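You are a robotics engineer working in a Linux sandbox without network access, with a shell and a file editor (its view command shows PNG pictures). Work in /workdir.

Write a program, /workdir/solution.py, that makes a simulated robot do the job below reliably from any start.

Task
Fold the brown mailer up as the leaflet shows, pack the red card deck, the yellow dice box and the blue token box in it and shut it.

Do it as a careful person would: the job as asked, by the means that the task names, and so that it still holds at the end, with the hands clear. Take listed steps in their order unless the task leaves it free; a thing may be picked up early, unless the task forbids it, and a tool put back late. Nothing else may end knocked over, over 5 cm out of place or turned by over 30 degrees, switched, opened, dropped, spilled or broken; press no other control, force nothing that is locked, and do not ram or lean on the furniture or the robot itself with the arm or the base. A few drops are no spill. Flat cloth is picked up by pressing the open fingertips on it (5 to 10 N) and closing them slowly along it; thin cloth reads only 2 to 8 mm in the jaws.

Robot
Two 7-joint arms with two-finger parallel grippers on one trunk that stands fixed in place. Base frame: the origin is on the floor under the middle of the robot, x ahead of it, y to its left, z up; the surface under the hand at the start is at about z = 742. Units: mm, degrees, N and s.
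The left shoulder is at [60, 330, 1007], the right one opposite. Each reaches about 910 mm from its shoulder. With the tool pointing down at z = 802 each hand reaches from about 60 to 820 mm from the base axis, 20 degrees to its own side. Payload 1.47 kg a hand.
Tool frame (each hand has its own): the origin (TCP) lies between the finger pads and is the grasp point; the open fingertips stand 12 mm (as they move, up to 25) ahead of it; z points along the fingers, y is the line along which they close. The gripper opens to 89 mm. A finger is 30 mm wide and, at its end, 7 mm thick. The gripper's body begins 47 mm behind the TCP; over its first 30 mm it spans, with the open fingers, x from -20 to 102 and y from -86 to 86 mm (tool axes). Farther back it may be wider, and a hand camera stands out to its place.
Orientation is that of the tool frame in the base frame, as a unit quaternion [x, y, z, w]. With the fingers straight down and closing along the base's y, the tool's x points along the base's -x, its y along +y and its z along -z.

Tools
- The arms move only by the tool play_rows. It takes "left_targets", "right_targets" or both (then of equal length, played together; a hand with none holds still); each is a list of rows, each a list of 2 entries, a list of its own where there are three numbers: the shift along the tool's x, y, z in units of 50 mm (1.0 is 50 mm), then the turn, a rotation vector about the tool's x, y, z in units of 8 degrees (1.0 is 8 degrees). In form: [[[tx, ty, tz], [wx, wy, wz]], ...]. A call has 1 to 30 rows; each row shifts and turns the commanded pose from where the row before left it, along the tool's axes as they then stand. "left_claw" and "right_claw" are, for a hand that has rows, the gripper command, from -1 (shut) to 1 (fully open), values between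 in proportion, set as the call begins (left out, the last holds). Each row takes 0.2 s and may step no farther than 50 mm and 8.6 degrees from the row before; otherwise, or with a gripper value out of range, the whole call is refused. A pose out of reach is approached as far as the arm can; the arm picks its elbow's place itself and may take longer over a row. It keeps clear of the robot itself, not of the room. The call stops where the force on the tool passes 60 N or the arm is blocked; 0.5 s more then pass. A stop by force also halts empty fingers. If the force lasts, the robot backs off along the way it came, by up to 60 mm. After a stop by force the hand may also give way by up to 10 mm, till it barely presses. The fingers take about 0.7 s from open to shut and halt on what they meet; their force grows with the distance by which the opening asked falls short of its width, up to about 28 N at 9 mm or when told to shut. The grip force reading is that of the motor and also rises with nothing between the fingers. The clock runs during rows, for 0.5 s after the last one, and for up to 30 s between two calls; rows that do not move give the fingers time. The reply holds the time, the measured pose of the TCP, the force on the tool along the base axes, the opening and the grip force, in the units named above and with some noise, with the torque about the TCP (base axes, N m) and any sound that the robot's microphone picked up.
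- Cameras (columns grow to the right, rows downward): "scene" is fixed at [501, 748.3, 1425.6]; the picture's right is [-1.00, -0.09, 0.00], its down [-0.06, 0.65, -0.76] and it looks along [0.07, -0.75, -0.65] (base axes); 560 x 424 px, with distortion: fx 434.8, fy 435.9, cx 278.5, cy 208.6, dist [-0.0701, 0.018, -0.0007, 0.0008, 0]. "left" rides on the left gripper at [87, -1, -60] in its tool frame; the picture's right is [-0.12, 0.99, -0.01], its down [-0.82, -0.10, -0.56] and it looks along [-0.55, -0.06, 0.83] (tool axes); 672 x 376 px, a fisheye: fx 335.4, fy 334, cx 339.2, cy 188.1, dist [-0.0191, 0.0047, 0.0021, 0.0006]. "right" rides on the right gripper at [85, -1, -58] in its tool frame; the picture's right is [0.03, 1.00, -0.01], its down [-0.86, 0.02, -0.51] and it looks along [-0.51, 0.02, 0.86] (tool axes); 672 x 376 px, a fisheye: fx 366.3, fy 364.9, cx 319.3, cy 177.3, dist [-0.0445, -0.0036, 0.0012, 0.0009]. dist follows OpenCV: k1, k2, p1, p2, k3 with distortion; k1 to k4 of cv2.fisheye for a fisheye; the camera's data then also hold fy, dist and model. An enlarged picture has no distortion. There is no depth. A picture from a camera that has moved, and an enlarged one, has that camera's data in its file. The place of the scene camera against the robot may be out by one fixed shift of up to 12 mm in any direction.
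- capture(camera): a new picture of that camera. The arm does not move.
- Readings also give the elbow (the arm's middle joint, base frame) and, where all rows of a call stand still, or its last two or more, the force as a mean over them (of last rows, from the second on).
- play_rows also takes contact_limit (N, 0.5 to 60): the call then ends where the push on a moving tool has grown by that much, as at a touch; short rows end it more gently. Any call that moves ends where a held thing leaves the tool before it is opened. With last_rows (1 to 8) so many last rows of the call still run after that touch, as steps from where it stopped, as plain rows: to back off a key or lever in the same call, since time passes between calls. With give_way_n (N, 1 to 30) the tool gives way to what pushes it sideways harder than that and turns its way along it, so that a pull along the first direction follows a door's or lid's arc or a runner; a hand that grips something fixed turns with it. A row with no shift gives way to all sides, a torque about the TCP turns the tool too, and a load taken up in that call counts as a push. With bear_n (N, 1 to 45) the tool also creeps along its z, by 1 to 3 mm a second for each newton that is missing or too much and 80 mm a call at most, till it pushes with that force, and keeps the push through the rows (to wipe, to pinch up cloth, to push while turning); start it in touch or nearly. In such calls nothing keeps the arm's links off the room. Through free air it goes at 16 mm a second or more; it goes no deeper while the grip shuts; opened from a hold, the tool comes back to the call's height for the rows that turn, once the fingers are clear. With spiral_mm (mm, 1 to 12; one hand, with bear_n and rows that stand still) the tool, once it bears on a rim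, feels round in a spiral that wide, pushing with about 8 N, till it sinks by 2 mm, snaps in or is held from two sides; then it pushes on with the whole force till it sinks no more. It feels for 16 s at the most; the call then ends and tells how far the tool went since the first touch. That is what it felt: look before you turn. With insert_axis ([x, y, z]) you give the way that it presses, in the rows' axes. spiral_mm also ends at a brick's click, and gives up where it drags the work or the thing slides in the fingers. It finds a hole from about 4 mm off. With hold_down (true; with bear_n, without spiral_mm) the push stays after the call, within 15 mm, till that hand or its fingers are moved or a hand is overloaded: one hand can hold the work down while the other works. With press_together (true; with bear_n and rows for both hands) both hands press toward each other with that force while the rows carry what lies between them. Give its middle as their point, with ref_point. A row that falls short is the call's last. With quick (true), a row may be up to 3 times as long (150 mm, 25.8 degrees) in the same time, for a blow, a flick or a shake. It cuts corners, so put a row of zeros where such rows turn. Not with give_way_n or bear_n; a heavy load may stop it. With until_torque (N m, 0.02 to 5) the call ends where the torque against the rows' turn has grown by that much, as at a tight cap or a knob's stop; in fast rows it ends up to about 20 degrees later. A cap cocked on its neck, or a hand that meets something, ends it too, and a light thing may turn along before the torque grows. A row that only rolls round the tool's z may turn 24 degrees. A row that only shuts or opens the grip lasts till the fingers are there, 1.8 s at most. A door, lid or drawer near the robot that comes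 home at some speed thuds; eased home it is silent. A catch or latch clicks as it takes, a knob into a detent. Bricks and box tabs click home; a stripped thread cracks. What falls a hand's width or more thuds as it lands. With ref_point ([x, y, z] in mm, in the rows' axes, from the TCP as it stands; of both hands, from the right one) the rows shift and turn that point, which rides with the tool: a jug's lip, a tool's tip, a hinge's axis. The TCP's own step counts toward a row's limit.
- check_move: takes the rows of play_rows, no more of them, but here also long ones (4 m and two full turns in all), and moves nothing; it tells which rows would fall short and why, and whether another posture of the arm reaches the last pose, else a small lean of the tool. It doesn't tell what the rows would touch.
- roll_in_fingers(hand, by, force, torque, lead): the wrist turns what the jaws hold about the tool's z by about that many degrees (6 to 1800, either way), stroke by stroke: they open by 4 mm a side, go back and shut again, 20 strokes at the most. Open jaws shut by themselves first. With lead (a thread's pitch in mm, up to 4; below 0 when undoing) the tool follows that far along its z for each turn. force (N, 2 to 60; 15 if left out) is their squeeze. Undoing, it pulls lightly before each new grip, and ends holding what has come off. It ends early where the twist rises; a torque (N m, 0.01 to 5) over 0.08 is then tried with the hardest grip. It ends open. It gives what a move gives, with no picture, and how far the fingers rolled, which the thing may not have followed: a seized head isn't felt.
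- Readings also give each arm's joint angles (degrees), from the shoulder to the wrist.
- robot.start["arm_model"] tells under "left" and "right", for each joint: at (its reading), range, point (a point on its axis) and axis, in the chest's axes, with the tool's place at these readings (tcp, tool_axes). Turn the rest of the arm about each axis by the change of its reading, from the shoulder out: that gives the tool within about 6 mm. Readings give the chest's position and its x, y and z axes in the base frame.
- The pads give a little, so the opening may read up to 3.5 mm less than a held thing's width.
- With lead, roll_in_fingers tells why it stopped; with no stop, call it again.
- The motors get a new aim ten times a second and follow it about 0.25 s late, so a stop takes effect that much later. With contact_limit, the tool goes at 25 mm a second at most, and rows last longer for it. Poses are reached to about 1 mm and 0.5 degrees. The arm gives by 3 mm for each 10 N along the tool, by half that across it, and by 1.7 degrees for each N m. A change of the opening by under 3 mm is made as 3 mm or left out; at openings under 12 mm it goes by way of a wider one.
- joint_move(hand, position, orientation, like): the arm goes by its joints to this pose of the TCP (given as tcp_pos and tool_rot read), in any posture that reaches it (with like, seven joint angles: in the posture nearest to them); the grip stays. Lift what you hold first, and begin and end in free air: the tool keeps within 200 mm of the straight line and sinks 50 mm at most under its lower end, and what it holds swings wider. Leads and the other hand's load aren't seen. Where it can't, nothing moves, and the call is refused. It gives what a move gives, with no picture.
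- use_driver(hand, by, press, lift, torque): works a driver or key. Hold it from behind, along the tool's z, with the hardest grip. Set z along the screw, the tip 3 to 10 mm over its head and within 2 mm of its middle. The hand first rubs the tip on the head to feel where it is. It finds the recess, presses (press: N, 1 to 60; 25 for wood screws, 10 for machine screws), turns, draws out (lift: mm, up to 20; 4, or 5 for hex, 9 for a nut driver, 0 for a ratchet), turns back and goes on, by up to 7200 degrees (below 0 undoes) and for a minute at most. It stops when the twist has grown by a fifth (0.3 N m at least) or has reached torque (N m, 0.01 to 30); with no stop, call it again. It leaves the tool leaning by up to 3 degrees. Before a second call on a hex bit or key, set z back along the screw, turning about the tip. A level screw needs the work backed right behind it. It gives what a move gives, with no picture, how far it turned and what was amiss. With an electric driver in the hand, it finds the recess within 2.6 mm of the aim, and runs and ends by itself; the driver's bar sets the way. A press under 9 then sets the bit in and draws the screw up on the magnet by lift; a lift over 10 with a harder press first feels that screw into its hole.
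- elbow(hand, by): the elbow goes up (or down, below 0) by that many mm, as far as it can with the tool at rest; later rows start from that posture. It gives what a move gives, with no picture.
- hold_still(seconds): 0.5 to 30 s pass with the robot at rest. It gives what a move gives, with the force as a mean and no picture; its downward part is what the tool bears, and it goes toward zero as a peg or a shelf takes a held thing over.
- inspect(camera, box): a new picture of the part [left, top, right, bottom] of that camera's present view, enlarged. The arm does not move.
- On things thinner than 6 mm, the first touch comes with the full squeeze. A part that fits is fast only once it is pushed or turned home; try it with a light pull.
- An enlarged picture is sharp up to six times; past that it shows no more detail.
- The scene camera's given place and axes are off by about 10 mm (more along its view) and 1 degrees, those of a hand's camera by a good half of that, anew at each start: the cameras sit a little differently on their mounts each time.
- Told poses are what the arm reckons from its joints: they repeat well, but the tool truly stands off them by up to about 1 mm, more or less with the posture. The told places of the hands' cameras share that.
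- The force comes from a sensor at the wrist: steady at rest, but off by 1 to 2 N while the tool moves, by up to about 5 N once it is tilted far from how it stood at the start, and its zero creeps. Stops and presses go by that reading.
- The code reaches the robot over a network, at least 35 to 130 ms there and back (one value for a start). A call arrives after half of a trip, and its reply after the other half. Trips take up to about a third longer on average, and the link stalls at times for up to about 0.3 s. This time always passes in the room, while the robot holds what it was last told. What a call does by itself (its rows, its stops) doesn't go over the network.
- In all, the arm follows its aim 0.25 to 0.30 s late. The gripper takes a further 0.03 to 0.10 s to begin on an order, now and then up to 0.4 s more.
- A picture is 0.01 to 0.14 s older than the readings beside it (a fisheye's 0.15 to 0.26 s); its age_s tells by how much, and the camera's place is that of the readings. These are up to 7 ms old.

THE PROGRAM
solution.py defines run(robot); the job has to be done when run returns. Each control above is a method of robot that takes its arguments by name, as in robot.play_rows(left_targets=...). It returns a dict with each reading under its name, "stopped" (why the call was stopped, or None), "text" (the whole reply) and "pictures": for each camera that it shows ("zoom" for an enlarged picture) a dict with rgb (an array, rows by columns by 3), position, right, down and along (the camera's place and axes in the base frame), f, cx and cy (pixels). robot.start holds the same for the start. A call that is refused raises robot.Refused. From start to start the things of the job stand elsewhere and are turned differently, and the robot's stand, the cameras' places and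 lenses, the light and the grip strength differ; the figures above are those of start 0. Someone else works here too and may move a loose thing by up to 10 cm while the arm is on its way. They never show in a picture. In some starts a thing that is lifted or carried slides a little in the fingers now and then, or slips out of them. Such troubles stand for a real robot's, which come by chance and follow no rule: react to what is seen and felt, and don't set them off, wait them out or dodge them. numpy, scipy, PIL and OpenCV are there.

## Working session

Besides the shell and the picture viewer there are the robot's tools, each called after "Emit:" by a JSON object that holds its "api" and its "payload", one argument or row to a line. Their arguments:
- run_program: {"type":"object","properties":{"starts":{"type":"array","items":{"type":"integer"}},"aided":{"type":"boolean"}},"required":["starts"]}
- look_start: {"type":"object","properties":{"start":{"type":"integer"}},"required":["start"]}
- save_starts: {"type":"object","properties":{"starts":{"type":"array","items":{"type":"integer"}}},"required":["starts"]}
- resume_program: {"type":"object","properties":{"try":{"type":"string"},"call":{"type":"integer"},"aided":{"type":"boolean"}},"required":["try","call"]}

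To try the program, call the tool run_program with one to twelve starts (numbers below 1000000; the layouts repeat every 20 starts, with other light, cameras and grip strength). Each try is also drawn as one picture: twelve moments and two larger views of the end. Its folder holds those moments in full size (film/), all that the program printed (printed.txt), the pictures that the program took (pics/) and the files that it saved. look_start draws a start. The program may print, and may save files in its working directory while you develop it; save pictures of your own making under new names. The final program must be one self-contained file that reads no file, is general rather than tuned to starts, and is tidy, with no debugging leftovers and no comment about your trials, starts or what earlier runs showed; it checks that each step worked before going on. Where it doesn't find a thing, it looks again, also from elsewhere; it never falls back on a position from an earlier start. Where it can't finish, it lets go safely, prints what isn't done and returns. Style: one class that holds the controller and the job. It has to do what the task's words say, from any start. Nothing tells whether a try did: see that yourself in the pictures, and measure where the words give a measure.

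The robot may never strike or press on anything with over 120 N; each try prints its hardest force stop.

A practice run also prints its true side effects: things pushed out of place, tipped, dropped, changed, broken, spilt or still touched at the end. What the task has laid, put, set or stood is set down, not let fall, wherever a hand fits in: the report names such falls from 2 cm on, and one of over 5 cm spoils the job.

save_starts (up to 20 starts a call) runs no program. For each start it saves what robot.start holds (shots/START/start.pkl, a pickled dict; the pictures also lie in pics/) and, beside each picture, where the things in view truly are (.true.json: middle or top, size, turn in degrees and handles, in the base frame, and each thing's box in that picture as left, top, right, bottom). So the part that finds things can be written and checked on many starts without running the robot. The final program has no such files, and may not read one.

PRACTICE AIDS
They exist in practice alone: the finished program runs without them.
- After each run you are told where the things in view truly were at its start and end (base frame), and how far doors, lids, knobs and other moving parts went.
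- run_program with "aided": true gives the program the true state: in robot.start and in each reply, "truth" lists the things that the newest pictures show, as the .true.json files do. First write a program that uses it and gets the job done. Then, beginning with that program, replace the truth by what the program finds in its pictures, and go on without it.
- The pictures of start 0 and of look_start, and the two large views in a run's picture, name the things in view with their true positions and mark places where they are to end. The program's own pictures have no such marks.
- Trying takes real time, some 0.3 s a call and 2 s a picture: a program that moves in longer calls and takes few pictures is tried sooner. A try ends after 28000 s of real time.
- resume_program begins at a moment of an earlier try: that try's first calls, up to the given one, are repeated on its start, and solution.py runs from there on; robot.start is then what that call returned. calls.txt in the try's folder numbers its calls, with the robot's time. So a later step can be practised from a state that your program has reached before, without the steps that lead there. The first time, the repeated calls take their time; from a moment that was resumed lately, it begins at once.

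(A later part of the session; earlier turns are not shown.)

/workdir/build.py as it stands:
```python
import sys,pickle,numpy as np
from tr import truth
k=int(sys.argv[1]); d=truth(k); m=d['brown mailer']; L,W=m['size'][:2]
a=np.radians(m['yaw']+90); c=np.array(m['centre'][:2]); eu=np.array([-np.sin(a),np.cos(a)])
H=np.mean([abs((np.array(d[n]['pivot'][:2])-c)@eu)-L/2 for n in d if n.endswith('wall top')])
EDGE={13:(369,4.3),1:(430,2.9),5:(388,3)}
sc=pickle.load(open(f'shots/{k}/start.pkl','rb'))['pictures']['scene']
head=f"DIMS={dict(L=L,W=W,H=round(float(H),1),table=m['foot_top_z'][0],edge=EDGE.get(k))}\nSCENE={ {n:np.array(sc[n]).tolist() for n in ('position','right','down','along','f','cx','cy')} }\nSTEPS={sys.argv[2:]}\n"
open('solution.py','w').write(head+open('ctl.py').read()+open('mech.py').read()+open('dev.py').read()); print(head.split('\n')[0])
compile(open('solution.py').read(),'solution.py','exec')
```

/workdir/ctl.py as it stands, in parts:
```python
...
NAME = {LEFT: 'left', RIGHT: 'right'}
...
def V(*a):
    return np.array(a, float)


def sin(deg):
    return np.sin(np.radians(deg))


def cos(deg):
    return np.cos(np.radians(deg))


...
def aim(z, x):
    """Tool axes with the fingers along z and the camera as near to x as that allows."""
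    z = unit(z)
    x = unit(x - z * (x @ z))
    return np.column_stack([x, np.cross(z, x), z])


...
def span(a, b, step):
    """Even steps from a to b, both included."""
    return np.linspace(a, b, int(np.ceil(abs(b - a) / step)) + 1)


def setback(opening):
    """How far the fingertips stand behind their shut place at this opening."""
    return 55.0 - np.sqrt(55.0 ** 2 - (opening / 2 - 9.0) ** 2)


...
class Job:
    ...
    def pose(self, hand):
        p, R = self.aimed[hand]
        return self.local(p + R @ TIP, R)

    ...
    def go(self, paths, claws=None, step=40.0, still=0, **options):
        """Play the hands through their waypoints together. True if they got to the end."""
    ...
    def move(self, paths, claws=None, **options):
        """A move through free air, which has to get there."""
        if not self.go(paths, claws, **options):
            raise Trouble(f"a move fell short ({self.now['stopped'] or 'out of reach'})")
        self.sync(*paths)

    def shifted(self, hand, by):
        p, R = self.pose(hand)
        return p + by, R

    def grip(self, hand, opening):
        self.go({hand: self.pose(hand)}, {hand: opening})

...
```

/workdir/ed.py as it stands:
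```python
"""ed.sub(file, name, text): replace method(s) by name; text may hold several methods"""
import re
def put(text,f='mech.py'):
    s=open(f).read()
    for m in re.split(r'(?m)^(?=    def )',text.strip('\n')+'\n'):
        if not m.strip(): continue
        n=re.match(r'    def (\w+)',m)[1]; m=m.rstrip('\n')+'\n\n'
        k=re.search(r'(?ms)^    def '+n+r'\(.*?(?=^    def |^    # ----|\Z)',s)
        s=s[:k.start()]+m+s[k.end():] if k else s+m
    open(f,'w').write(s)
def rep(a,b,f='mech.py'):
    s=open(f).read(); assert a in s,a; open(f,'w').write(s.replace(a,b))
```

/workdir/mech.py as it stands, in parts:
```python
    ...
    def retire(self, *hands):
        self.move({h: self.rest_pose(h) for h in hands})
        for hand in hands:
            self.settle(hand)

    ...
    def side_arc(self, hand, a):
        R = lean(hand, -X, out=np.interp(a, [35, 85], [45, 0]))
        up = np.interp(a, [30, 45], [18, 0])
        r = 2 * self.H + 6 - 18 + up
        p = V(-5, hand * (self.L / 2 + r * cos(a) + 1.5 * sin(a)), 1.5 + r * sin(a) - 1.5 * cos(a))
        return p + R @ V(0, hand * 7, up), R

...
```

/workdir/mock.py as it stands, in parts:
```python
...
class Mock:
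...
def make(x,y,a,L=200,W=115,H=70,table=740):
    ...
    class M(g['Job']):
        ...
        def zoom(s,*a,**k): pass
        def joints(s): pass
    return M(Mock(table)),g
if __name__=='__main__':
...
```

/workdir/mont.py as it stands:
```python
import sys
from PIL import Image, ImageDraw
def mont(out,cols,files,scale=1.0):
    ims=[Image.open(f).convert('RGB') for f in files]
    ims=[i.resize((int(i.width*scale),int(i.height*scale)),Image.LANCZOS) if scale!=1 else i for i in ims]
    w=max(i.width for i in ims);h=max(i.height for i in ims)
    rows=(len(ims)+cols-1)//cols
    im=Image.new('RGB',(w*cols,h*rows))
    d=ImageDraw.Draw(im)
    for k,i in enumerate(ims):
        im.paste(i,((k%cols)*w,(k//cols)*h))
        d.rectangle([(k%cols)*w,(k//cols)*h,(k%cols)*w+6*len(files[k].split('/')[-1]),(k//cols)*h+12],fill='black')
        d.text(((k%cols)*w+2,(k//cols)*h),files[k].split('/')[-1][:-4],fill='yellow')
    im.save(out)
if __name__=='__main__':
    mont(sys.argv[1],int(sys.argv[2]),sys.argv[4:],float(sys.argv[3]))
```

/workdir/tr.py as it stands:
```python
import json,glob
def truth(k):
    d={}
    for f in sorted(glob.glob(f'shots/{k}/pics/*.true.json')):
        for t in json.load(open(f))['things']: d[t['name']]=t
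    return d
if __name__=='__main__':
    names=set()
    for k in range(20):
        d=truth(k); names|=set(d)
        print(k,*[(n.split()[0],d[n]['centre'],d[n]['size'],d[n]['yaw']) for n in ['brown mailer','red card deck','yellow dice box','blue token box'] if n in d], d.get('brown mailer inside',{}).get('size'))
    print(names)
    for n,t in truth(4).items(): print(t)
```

```bash
cd /workdir
python3 - <<'EOF'
from ed import *
put('''
    def roll_arc(self, hand, b, opening, r):
        face = self.L / 2 - np.interp(b, [0, 90, 180], [-8.5, -3, 8.2]) - r * sin(b)
        z = self.H + np.interp(b, [0, 90, 180], [8, 3, 1.5]) + r * cos(b)
        return V(-5, hand * (face + opening / 2), z - setback(opening)), aim(-Z, -X)

    def side_wall(self, hand):
        other = -hand
        p, R = self.side_arc(hand, 10)
        held = self.pose(other)
        self.move({hand: [(p + V(0, hand * 30, 60), R), (p + hand * 30 * Y, R)], other: self.shifted(other, 50 * Z)}, {hand: 0}, step=25)
        self.move({hand: (p, R)})
        self.go({other: held}, step=12)
        self.rep('down', hand, other)
        self.go({hand: [self.side_arc(hand, a) for a in span(15, 85, 6)]}, still=2)
        self.rep('85', hand, other)

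    def roll(self, hand):
        other = -hand
        r = self.H - 22
        self.move({hand: [self.roll_arc(hand, -40, 50, r), self.shifted(hand, V(0, hand * 70, -45))]}, {hand: 50})
        self.go({hand: [self.roll_arc(hand, b, 50, 14) for b in span(-10, 95, 12)]}, still=10)
        self.rep('strip', hand, other)
        self.move({hand: [self.roll_arc(hand, b, 50, 14) for b in (60, 20)] + [self.shifted(hand, V(0, hand * 60, 15)), self.roll_arc(hand, -40, 50, r + 10)]})
        self.rep('back', hand, other)
        for b0, b1 in ((-10, 40), (50, 90), (100, 120)):
            self.go({hand: [self.roll_arc(hand, b, 50, r) for b in span(b0, b1, 10)]}, still=2)
            self.rep(f'b{b1}', hand)
        for b, opening in ((140, 38), (158, 26)):
            self.go({hand: self.roll_arc(hand, b, opening, r)}, {hand: opening}, still=2)
            self.rep(f'b{b}', hand)
        self.go({hand: self.roll_arc(hand, 180, 10, r)}, {hand: 0}, still=4)
        self.zoom(half=50); self.rep('shut', hand, other)
        self.grip(hand, 30)
        self.move({hand: self.shifted(hand, 80 * Z)})
        self.rep('free', hand)
        self.retire(hand)
''')
EOF
python3 build.py 13 "roll(-1)" "s.zoom(half=50)"
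```

```text
DIMS={'L': 216.0, 'W': 115.0, 'H': 66.9, 'table': 734.0, 'edge': (369, 4.3)}
```

Emit:
{"api": "resume_program", "payload": {
  "try": "022_start13",
  "call": 60,
  "aided": true
}}

```text
start 13: the program ran to its end; ended at 173 s after 15 calls; force stops 0; side effects: order front is still touched; picture: runs/023_start13/film.png
truly, at the start (base frame, mm): brown mailer middle [457.0, 5.0, 735.0], turned -78.0 degrees; red card deck middle [532.0, -316.0, 742.0], turned 134.0 degrees; brown mailer inside top [461.0, 6.0, 737.0], turned -78.0 degrees; yellow dice box middle [571.0, 452.0, 742.0], turned 62.0 degrees; blue token box middle [725.0, -213.0, 742.0], turned 17.0 degrees; brown mailer left inner wall middle [412.0, 214.0, 735.0], turned to 0.0 degrees (shut 90.0, open 0.0); brown mailer left wall top middle [420.0, 179.0, 735.0], turned to 0.0 degrees (shut 90.0, open 0.0); brown mailer left outer wall middle [427.0, 143.0, 735.0], turned to -0.0 degrees (shut 90.0, open 0.0); brown mailer left back ear middle [517.0, 151.0, 735.0], turned to 0.0 degrees (shut 90.0, open 0.0); brown mailer left front ear middle [342.0, 113.0, 735.0], turned to -0.0 degrees (shut 90.0, open 0.0); brown mailer right front ear middle [397.0, -141.0, 735.0], turned to -0.0 degrees (shut 90.0, open 0.0); brown mailer right inner wall middle [502.0, -205.0, 735.0], turned to 0.0 degrees (shut 90.0, open 0.0); brown mailer right wall top middle [494.0, -170.0, 735.0], turned to 0.0 degrees (shut 90.0, open 0.0); brown mailer left lid wing middle [608.0, 161.0, 735.0], turned to 0.0 degrees (shut 90.0, open 0.0); brown mailer right outer wall middle [487.0, -134.0, 735.0], turned to -0.0 degrees (shut 90.0, open 0.0); brown mailer back wall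 middle [546.0, 24.0, 735.0], turned to -0.0 degrees (shut 90.0, open 0.0)
truly, at the end (base frame, mm): brown mailer middle [502.0, 33.0, 736.0], turned -90.0 degrees; red card deck middle [533.0, -287.0, 742.0], turned 134.0 degrees; brown mailer inside top [506.0, 33.0, 738.0], turned -90.0 degrees; yellow dice box middle [571.0, 452.0, 742.0], turned 62.0 degrees; blue token box middle [725.0, -213.0, 742.0], turned 17.0 degrees; brown mailer front wall middle [444.0, 33.0, 769.0], turned to 89.2 degrees (shut 90.0, open 0.0); brown mailer left front ear middle [443.0, 163.0, 767.0], turned to 0.0 degrees (shut 90.0, open 0.0); brown mailer left outer wall middle [501.0, 175.0, 736.0], turned to 0.7 degrees (shut 90.0, open 0.0); brown mailer left wall top middle [501.0, 212.0, 736.0], turned to 0.2 degrees (shut 90.0, open 0.0); brown mailer back wall middle [571.0, 34.0, 767.0], turned to 69.9 degrees (shut 90.0, open 0.0); brown mailer left back ear middle [570.0, 164.0, 765.0], turned to -1.1 degrees (shut 90.0, open 0.0); brown mailer left lid wing middle [595.0, 156.0, 851.0], turned to 0.3 degrees (shut 90.0, open 0.0); brown mailer lid middle [596.0, 35.0, 853.0], turned to 6.6 degrees (shut 90.0, open 0.0); brown mailer right front ear middle [470.0, -71.0, 769.0], turned to 90.0 degrees (shut 90.0, open 0.0); brown mailer left inner wall middle [500.0, 248.0, 736.0], turned to 0.1 degrees (shut 90.0, open 0.0); brown mailer right inner wall middle [503.0, -92.0, 815.0], turned to 60.7 degrees (shut 90.0, open 0.0)
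truly, parts that move: brown mailer left inner wall turns from 90 (shut) to 0 (open) degrees: 0 at the start, 0 to 0.1 on the way, 0.1 at the end; brown mailer left wall top turns from 90 (shut) to 0 (open) degrees: 0 at the start, 0 to 0.2 on the way, 0.2 at the end; brown mailer left outer wall turns from 90 (shut) to 0 (open) degrees: -0 at the start, -0 to 0.7 on the way, 0.7 at the end; brown mailer left back ear turns from 90 (shut) to 0 (open) degrees: 0 at the start, -1.2 to 0 on the way, -1.1 at the end; brown mailer left front ear turns from 90 (shut) to 0 (open) degrees: -0 at the start, -0 to -0 on the way, 0 at the end; brown mailer right front ear turns from 90 (shut) to 0 (open) degrees: -0 at the start, -0 to 155.1 on the way, 90 at the end; brown mailer right inner wall turns from 90 (shut) to 0 (open) degrees: 0 at the start, 0 to 110.1 on the way, 60.7 at the end; brown mailer right wall top turns from 90 (shut) to 0 (open) degrees: 0 at the start, -0.2 to 62.2 on the way, 30.8 at the end
== roll(-1) after call 0
[2 153s] strip r:[  -6.4 -118.9   66.7] f[0.9 0.5 5.1] o51 l:[-57.5  50.3  47.6] f[-0.8  1.8  1.9] o3 BW=70 FW=90 RBE=89 RFE=90 RIW=16 ROW=87 RWT=56 M=[0. 0. 2.] 0.0 t1
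[3 155s] back r:[  -6.9 -176.   112. ] f[ 0.  -0.7 -0.1] o50 l:[-57.4  49.7  47.5] f[-0.1  0.4  1.6] o3 BW=70 FW=90 RBE=84 RFE=90 RIW=7 ROW=60 RWT=30 M=[ 0. -1.  2.] 0.0 t1
[4 157s] b40 r:[  -5.  -109.6  104.9] f[-0.2 -0.5  0.6] o50 BW=70 FW=90 RBE=87 RFE=90 RIW=11 ROW=83 RWT=44 M=[0. 0. 2.] 0.0 t1
[5 159s] b90 r:[ -4.9 -91.1  68.3] f[-0.3  0.3  1.9] o50 BW=70 FW=90 L=7 RBE=92 RFE=90 RIW=34 ROW=87 RWT=62 M=[ 0. -1.  2.] 0.0 t1
[6 161s] b120 r:[ -4.8 -92.9  46.1] f[-0.4  0.3  4.1] o50 BW=70 FW=90 L=7 RBE=95 RFE=90 RIW=80 ROW=90 RWT=46 M=[ 0. -1.  2.] 0.0 t1
[7 162s] b140 r:[ -4.9 -91.3  40.9] f[-0.9  2.2 11.9] o40 BW=70 FW=89 L=7 RBE=92 RFE=90 RIW=97 ROW=90 RWT=39 M=[ 0. -1.  2.] 0.0 t0
[8 163s] b158 r:[ -4.7 -94.9  41.2] f[-4.8 -2.8 25.1] o32 BW=70 FW=89 RBE=90 RFE=90 RIW=106 ROW=89 RWT=35 M=[ 1. -1.  2.] 0.0 t0
[10 165s] shut r:[ -4.5 -95.6  41.3] f[-4.2  5.7 28.5] o31 l:[-57.8  49.5  47.4] f[ 0.4 -0.9  0.2] o3 BW=70 FW=89 RBE=89 RFE=90 RIW=110 ROW=89 RWT=32 M=[ 0. -1.  2.] 0.0 t1
   # 12 ['stopped in row 2 (right hand): the held thing left the tool; the commanded pose is now the measured one']
[13 169s] free r:[  -5.2 -105.   103.1] f[ 0.   0.  -0.6] o29 FW=89 LOW=1 L=7 RBE=84 RFE=90 RIW=61 ROW=50 RWT=31 M=[ 1. -1.  2.] 0.0 t0
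== s.zoom(half=50) after call 14
```

```bash
cd /workdir && cat runs/023_start13/calls.txt | tail -17 | head -12; python3 - <<'EOF'
from ed import *
rep("    def joints(s):","""    def shot(s,*hands):
        for h in hands: s.robot.inspect(camera=NAME[h],box=[148,0,524,376])
    def joints(s):""",'dev.py')
rep("        def joints(s): pass","        def joints(s): pass\n        def shot(s,*a): pass",'mock.py')
rep("        self.rep('strip', hand, other)\n","        self.rep('strip', hand, other); self.shot(1, -1); self.zoom(half=50)\n")
rep("        self.zoom(half=50); self.rep('shut', hand, other)\n","        self.shot(1, -1); self.zoom(half=50); self.rep('shut', hand, other); return\n")
EOF
python3 build.py 13 "roll(-1)"
```

```text
59 143.5 s play_rows
60 147.1 s play_rows
61 148.3 s play_rows
62 153.2 s play_rows
63 154.8 s play_rows
64 157.0 s play_rows
65 159.0 s play_rows
66 160.6 s play_rows
67 161.8 s play_rows
68 163.0 s play_rows
69 164.7 s play_rows
70 164.7 s inspect
DIMS={'L': 216.0, 'W': 115.0, 'H': 66.9, 'table': 734.0, 'edge': (369, 4.3)}
```

Emit:
{"api": "resume_program", "payload": {
  "try": "022_start13",
  "call": 60,
  "aided": true
}}

```text
start 13: the program ran to its end; ended at 166 s after 15 calls; force stops 0; side effects: order front is still touched; order right side is still touched; order right inner is still touched; picture: runs/024_start13/film.png
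truly, at the start (base frame, mm): brown mailer middle [457.0, 5.0, 735.0], turned -78.0 degrees; red card deck middle [532.0, -316.0, 742.0], turned 134.0 degrees; brown mailer inside top [461.0, 6.0, 737.0], turned -78.0 degrees; yellow dice box middle [571.0, 452.0, 742.0], turned 62.0 degrees; blue token box middle [725.0, -213.0, 742.0], turned 17.0 degrees; brown mailer left inner wall middle [412.0, 214.0, 735.0], turned to 0.0 degrees (shut 90.0, open 0.0); brown mailer left wall top middle [420.0, 179.0, 735.0], turned to 0.0 degrees (shut 90.0, open 0.0); brown mailer left outer wall middle [427.0, 143.0, 735.0], turned to -0.0 degrees (shut 90.0, open 0.0); brown mailer left back ear middle [517.0, 151.0, 735.0], turned to 0.0 degrees (shut 90.0, open 0.0); brown mailer left front ear middle [342.0, 113.0, 735.0], turned to -0.0 degrees (shut 90.0, open 0.0); brown mailer right front ear middle [397.0, -141.0, 735.0], turned to -0.0 degrees (shut 90.0, open 0.0); brown mailer right inner wall middle [502.0, -205.0, 735.0], turned to 0.0 degrees (shut 90.0, open 0.0); brown mailer right wall top middle [494.0, -170.0, 735.0], turned to 0.0 degrees (shut 90.0, open 0.0); brown mailer left lid wing middle [608.0, 161.0, 735.0], turned to 0.0 degrees (shut 90.0, open 0.0); brown mailer right outer wall middle [487.0, -134.0, 735.0], turned to -0.0 degrees (shut 90.0, open 0.0); brown mailer back wall middle [546.0, 24.0, 735.0], turned to -0.0 degrees (shut 90.0, open 0.0)
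truly, at the end (base frame, mm): brown mailer middle [501.0, 33.0, 736.0], turned -90.0 degrees; red card deck middle [533.0, -287.0, 742.0], turned 134.0 degrees; brown mailer inside top [506.0, 33.0, 738.0], turned -90.0 degrees; yellow dice box middle [571.0, 452.0, 742.0], turned 62.0 degrees; blue token box middle [725.0, -213.0, 742.0], turned 17.0 degrees; brown mailer right wall top middle [502.0, -74.0, 805.0], turned to 33.2 degrees (shut 90.0, open 0.0); brown mailer right inner wall middle [502.0, -52.0, 782.0], turned to 110.2 degrees (shut 90.0, open 0.0); brown mailer right outer wall middle [502.0, -75.0, 769.0], turned to 89.4 degrees (shut 90.0, open 0.0); brown mailer right front ear middle [470.0, -72.0, 767.0], turned to 90.0 degrees (shut 90.0, open 0.0); brown mailer right back ear middle [546.0, -72.0, 774.0], turned to 89.3 degrees (shut 90.0, open 0.0); brown mailer front wall middle [444.0, 33.0, 769.0], turned to 89.3 degrees (shut 90.0, open 0.0); brown mailer left front ear middle [443.0, 163.0, 769.0], turned to 0.0 degrees (shut 90.0, open 0.0); brown mailer right lid wing middle [594.0, -88.0, 852.0], turned to 0.0 degrees (shut 90.0, open 0.0); brown mailer left outer wall middle [501.0, 175.0, 737.0], turned to 0.0 degrees (shut 90.0, open 0.0); brown mailer back wall middle [570.0, 33.0, 768.0], turned to 70.5 degrees (shut 90.0, open 0.0); brown mailer left wall top middle [500.0, 212.0, 738.0], turned to -0.0 degrees (shut 90.0, open 0.0)
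truly, parts that move: brown mailer left inner wall turns from 90 (shut) to 0 (open) degrees: 0 at the start, 0 to 0 on the way, 0 at the end; brown mailer left wall top turns from 90 (shut) to 0 (open) degrees: 0 at the start, 0 to 0 on the way, -0 at the end; brown mailer left outer wall turns from 90 (shut) to 0 (open) degrees: -0 at the start, -0 to -0 on the way, 0 at the end; brown mailer left back ear turns from 90 (shut) to 0 (open) degrees: 0 at the start, 0 to 0 on the way, 0 at the end; brown mailer left front ear turns from 90 (shut) to 0 (open) degrees: -0 at the start, -0 to -0 on the way, 0 at the end; brown mailer right front ear turns from 90 (shut) to 0 (open) degrees: -0 at the start, -0 to 90.1 on the way, 90 at the end; brown mailer right inner wall turns from 90 (shut) to 0 (open) degrees: 0 at the start, 0 to 110.2 on the way, 110.2 at the end; brown mailer right wall top turns from 90 (shut) to 0 (open) degrees: 0 at the start, 0 to 62 on the way, 33.2 at the end
== roll(-1) after call 0
[2 153s] strip r:[  -6.4 -118.9   66.7] f[0.9 0.5 5.1] o51 l:[-57.5  50.3  47.6] f[-0.8  1.8  1.9] o3 BW=70 FW=90 RBE=89 RFE=90 RIW=16 ROW=87 RWT=56 M=[0. 0. 2.] 0.0 t1
[6 155s] back r:[  -6.9 -176.1  112.5] f[ 0.1 -0.4 -0.7] o50 l:[-57.4  49.7  47.5] f[-0.1  0.1  1.2] o3 BW=70 FW=90 RBE=84 RFE=90 RIW=7 ROW=60 RWT=30 M=[ 0. -1.  2.] 0.0 t1
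[7 157s] b40 r:[  -5.  -110.2  104.2] f[ 0.1 -0.6  0.5] o50 BW=70 FW=90 RBE=87 RFE=90 RIW=11 ROW=84 RWT=43 M=[0. 0. 2.] 0.0 t1
[8 159s] b90 r:[ -4.9 -90.3  67.5] f[-0.4  0.   2.4] o50 BW=70 FW=90 L=7 RBE=94 RFE=90 RIW=34 ROW=88 RWT=62 M=[ 0. -1.  2.] 0.0 t1
[9 161s] b120 r:[ -5.2 -92.6  45.1] f[-0.1  0.3  3.9] o50 BW=70 FW=90 L=7 RBE=94 RFE=90 RIW=81 ROW=90 RWT=46 M=[ 0. -1.  2.] 0.0 t1
[10 163s] b140 r:[ -4.8 -91.3  40.2] f[-1.8  0.6 13.8] o40 BW=70 FW=89 L=7 RBE=92 RFE=90 RIW=100 ROW=90 RWT=37 M=[ 0. -1.  2.] 0.0 t0
[11 164s] b158 r:[ -4.7 -94.6  41. ] f[-5.9 -4.2 26.5] o31 BW=70 FW=89 RBE=92 RFE=90 RIW=107 ROW=90 RWT=34 M=[ 0. -1.  2.] 0.0 t0
[15 165s] shut r:[ -4.6 -96.   40.8] f[-4.3  3.8 29.5] o30 l:[-57.4  49.7  47.4] f[ 1.  -0.8 -1.3] o3 BW=70 FW=89 RBE=89 RFE=90 RIW=110 ROW=89 RWT=33 M=[ 0. -1.  2.] 0.0 t1
```

```bash
cd /workdir && ls runs/024_start13/pics; python3 mont.py v/c.png 3 0.9 runs/024_start13/pics/*zoom.png
```

```text
084_zoom.json
084_zoom.png
085_zoom.json
085_zoom.png
086_zoom.json
086_zoom.png
095_zoom.json
095_zoom.png
096_zoom.json
096_zoom.png
097_zoom.json
097_zoom.png
```

View /workdir/v/c.png

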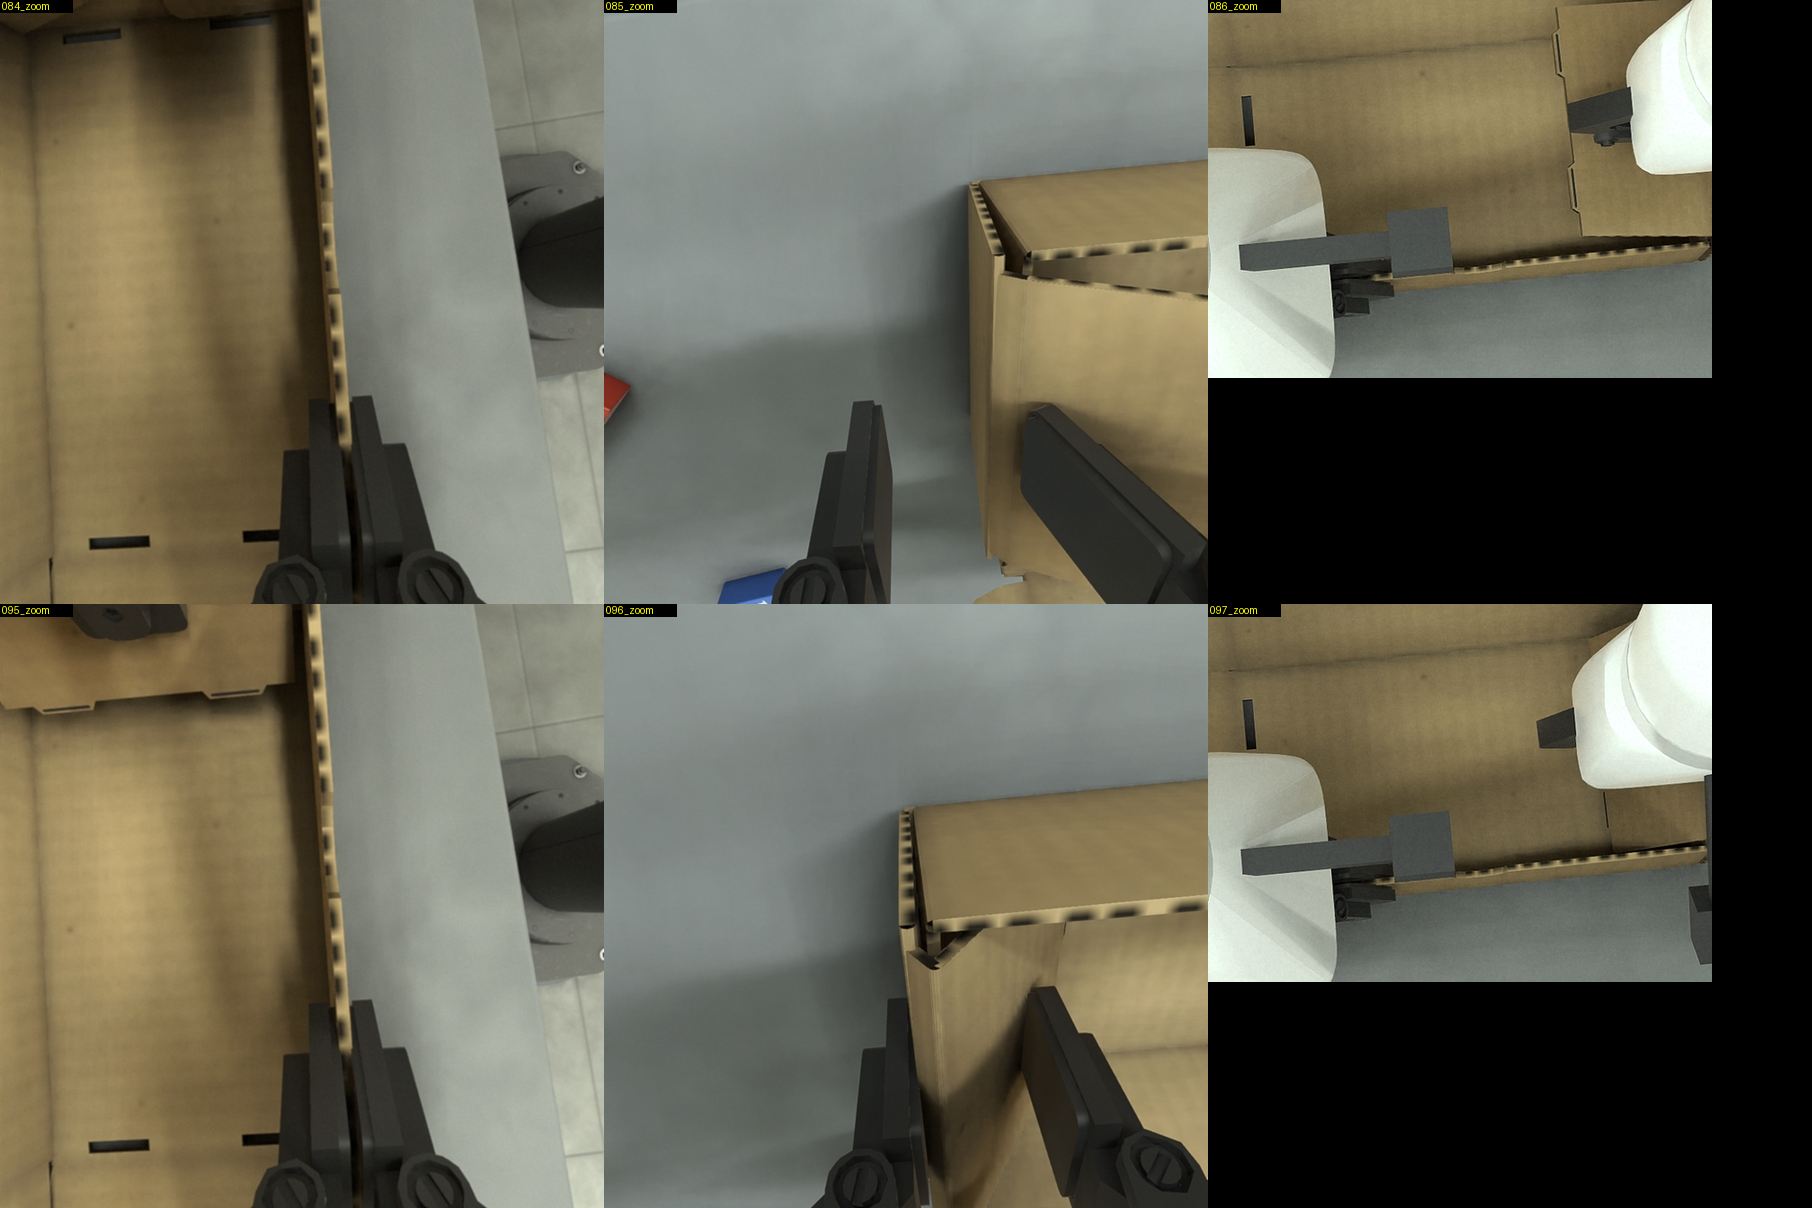

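```bash
cd /workdir && ls && cat ctl.py
```

```text
build.py
cam.py
ctl.py
dev.py
e1.py
e2.py
e3.py
ed.py
edge.py
geo.py
kin.py
lib.py
mech.py
mock.py
mont.py
pics
runs
scan.py
shots
solution.py
start0
tr.py
v
import re

import numpy as np
import cv2
from scipy.spatial.transform import Rotation as Rot

LEFT, RIGHT = 1, -1
NAME = {LEFT: 'left', RIGHT: 'right'}
X, Y, Z = np.eye(3)
TIP = np.array([0.0, 0.0, 25.0])  # the shut fingertips in the tool frame
POSTURE = [-91, 50, 116, 133, -44, 76, 2]  # joints of either arm at rest, elbow out


def V(*a):
    return np.array(a, float)


def sin(deg):
    return np.sin(np.radians(deg))


def cos(deg):
    return np.cos(np.radians(deg))


def unit(v):
    return np.asarray(v, float) / np.linalg.norm(v)


def turn(axis, deg):
    return Rot.from_rotvec(unit(axis) * np.radians(deg)).as_matrix()


def aim(z, x):
    """Tool axes with the fingers along z and the camera as near to x as that allows."""
    z = unit(z)
    x = unit(x - z * (x @ z))
    return np.column_stack([x, np.cross(z, x), z])


def lean(side, camera, out=0.0, near=0.0):
    """Fingers down, then the wrist leant out to the hand's side and toward the robot."""
    return turn(Y, -near) @ turn(X, -side * out) @ aim(-Z, camera)


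def span(a, b, step):
    """Even steps from a to b, both included."""
    return np.linspace(a, b, int(np.ceil(abs(b - a) / step)) + 1)


def setback(opening):
    """How far the fingertips stand behind their shut place at this opening."""
    return 55.0 - np.sqrt(55.0 ** 2 - (opening / 2 - 9.0) ** 2)


class Trouble(Exception):
    """A step could not be done."""


class Job:
    def __init__(self, robot):
        self.robot = robot
        self.now = robot.start
        self.origin, self.axes = np.zeros(3), np.eye(3)
        self.aimed = {}
        self.carrying = False
        self.setup()
        self.sync(LEFT, RIGHT)

    # ---- controller: poses are (place of the shut fingertips, tool axes) in the mailer's frame

    def read(self, hand, what):
        return np.array(self.now[f'{NAME[hand]}_{what}'], float)

    def sync(self, *hands):
        for hand in hands:
            self.aimed[hand] = self.read(hand, 'tcp_pos'), Rot.from_quat(self.read(hand, 'tool_rot')).as_matrix()

    def local(self, p, R):
        return self.axes.T @ (p - self.origin), self.axes.T @ R

    def pose(self, hand):
        p, R = self.aimed[hand]
        return self.local(p + R @ TIP, R)

    def tip(self, hand):
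        R = Rot.from_quat(self.read(hand, 'tool_rot')).as_matrix()
        return self.local(self.read(hand, 'tcp_pos') + R @ TIP, R)[0]

    def force(self, hand):
        mean = f'{NAME[hand]}_mean force' in self.now
        return self.axes.T @ self.read(hand, 'mean force' if mean else 'contact_force')

    def go(self, paths, claws=None, step=40.0, still=0, **options):
        """Play the hands through their waypoints together. True if they got to the end."""
        paths = {h: [p] if isinstance(p, tuple) else list(p) for h, p in paths.items()}
        last = {h: self.pose(h) for h in paths}
        dense = {h: [] for h in paths}
        for i in range(max(map(len, paths.values()))):
            goal = {h: path[min(i, len(path) - 1)] for h, path in paths.items()}
            spin = {h: Rot.from_matrix(last[h][1].T @ goal[h][1]).as_rotvec() for h in paths}
            n = int(np.ceil(max(max(np.linalg.norm(goal[h][0] - last[h][0]) / step,
                                    np.degrees(np.linalg.norm(spin[h])) / 8.3, 0.1) for h in paths)))
            for h in paths:
                for f in np.arange(1, n + 1) / n:
                    R = last[h][1] @ Rot.from_rotvec(spin[h] * f).as_matrix()
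                    p = last[h][0] + (goal[h][0] - last[h][0]) * f - R @ TIP
                    dense[h].append((self.origin + self.axes @ p, self.axes @ R))
            last = goal
        dense = {h: poses + poses[-1:] * still for h, poses in dense.items()}
        first = 0
        while first < max(map(len, dense.values())):
            call = dict(options)
            for h, poses in dense.items():
                rows = []
                for q, Q in poses[first:first + 30]:
                    p, R = self.aimed[h]
                    rows.append([(R.T @ (q - p) / 50).tolist(),
                                 (Rot.from_matrix(R.T @ Q).as_rotvec(degrees=True) / 8).tolist()])
                    self.aimed[h] = q, Q
                call[f'{NAME[h]}_targets'] = rows
                if claws and h in claws:
                    call[f'{NAME[h]}_claw'] = float(np.clip(claws[h] / 44.5 - 1, -1, 1))
            self.now = self.robot.play_rows(**call)
            if self.now['stopped'] or 'out of reach' in self.now['text']:
                self.sync(*paths)
                let_go = re.search(r'row (\d+).*left the tool', self.now['stopped'] or '')
                if self.carrying or not let_go:
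                    return False
                first += int(let_go[1]) - 1
                return self.go({h: [self.local(p + R @ TIP, R) for p, R in poses[first:]]
                                for h, poses in dense.items()}, **options)
            first += 30
        return True

    def move(self, paths, claws=None, **options):
        """A move through free air, which has to get there."""
        if not self.go(paths, claws, **options):
            raise Trouble(f"a move fell short ({self.now['stopped'] or 'out of reach'})")
        self.sync(*paths)

    def shifted(self, hand, by):
        p, R = self.pose(hand)
        return p + by, R

    def grip(self, hand, opening):
        self.go({hand: self.pose(hand)}, {hand: opening})

    def wait(self, seconds):
        self.now = self.robot.hold_still(seconds=seconds)

    def bear(self, hand, newtons):
        """Press straight down and stay so while the other hand works."""
        down = self.pose(hand)[1].T @ -Z
        self.go({hand: self.pose(hand)}, still=5, bear_n=newtons, hold_down=True, insert_axis=down.tolist())
        self.sync(hand)
```

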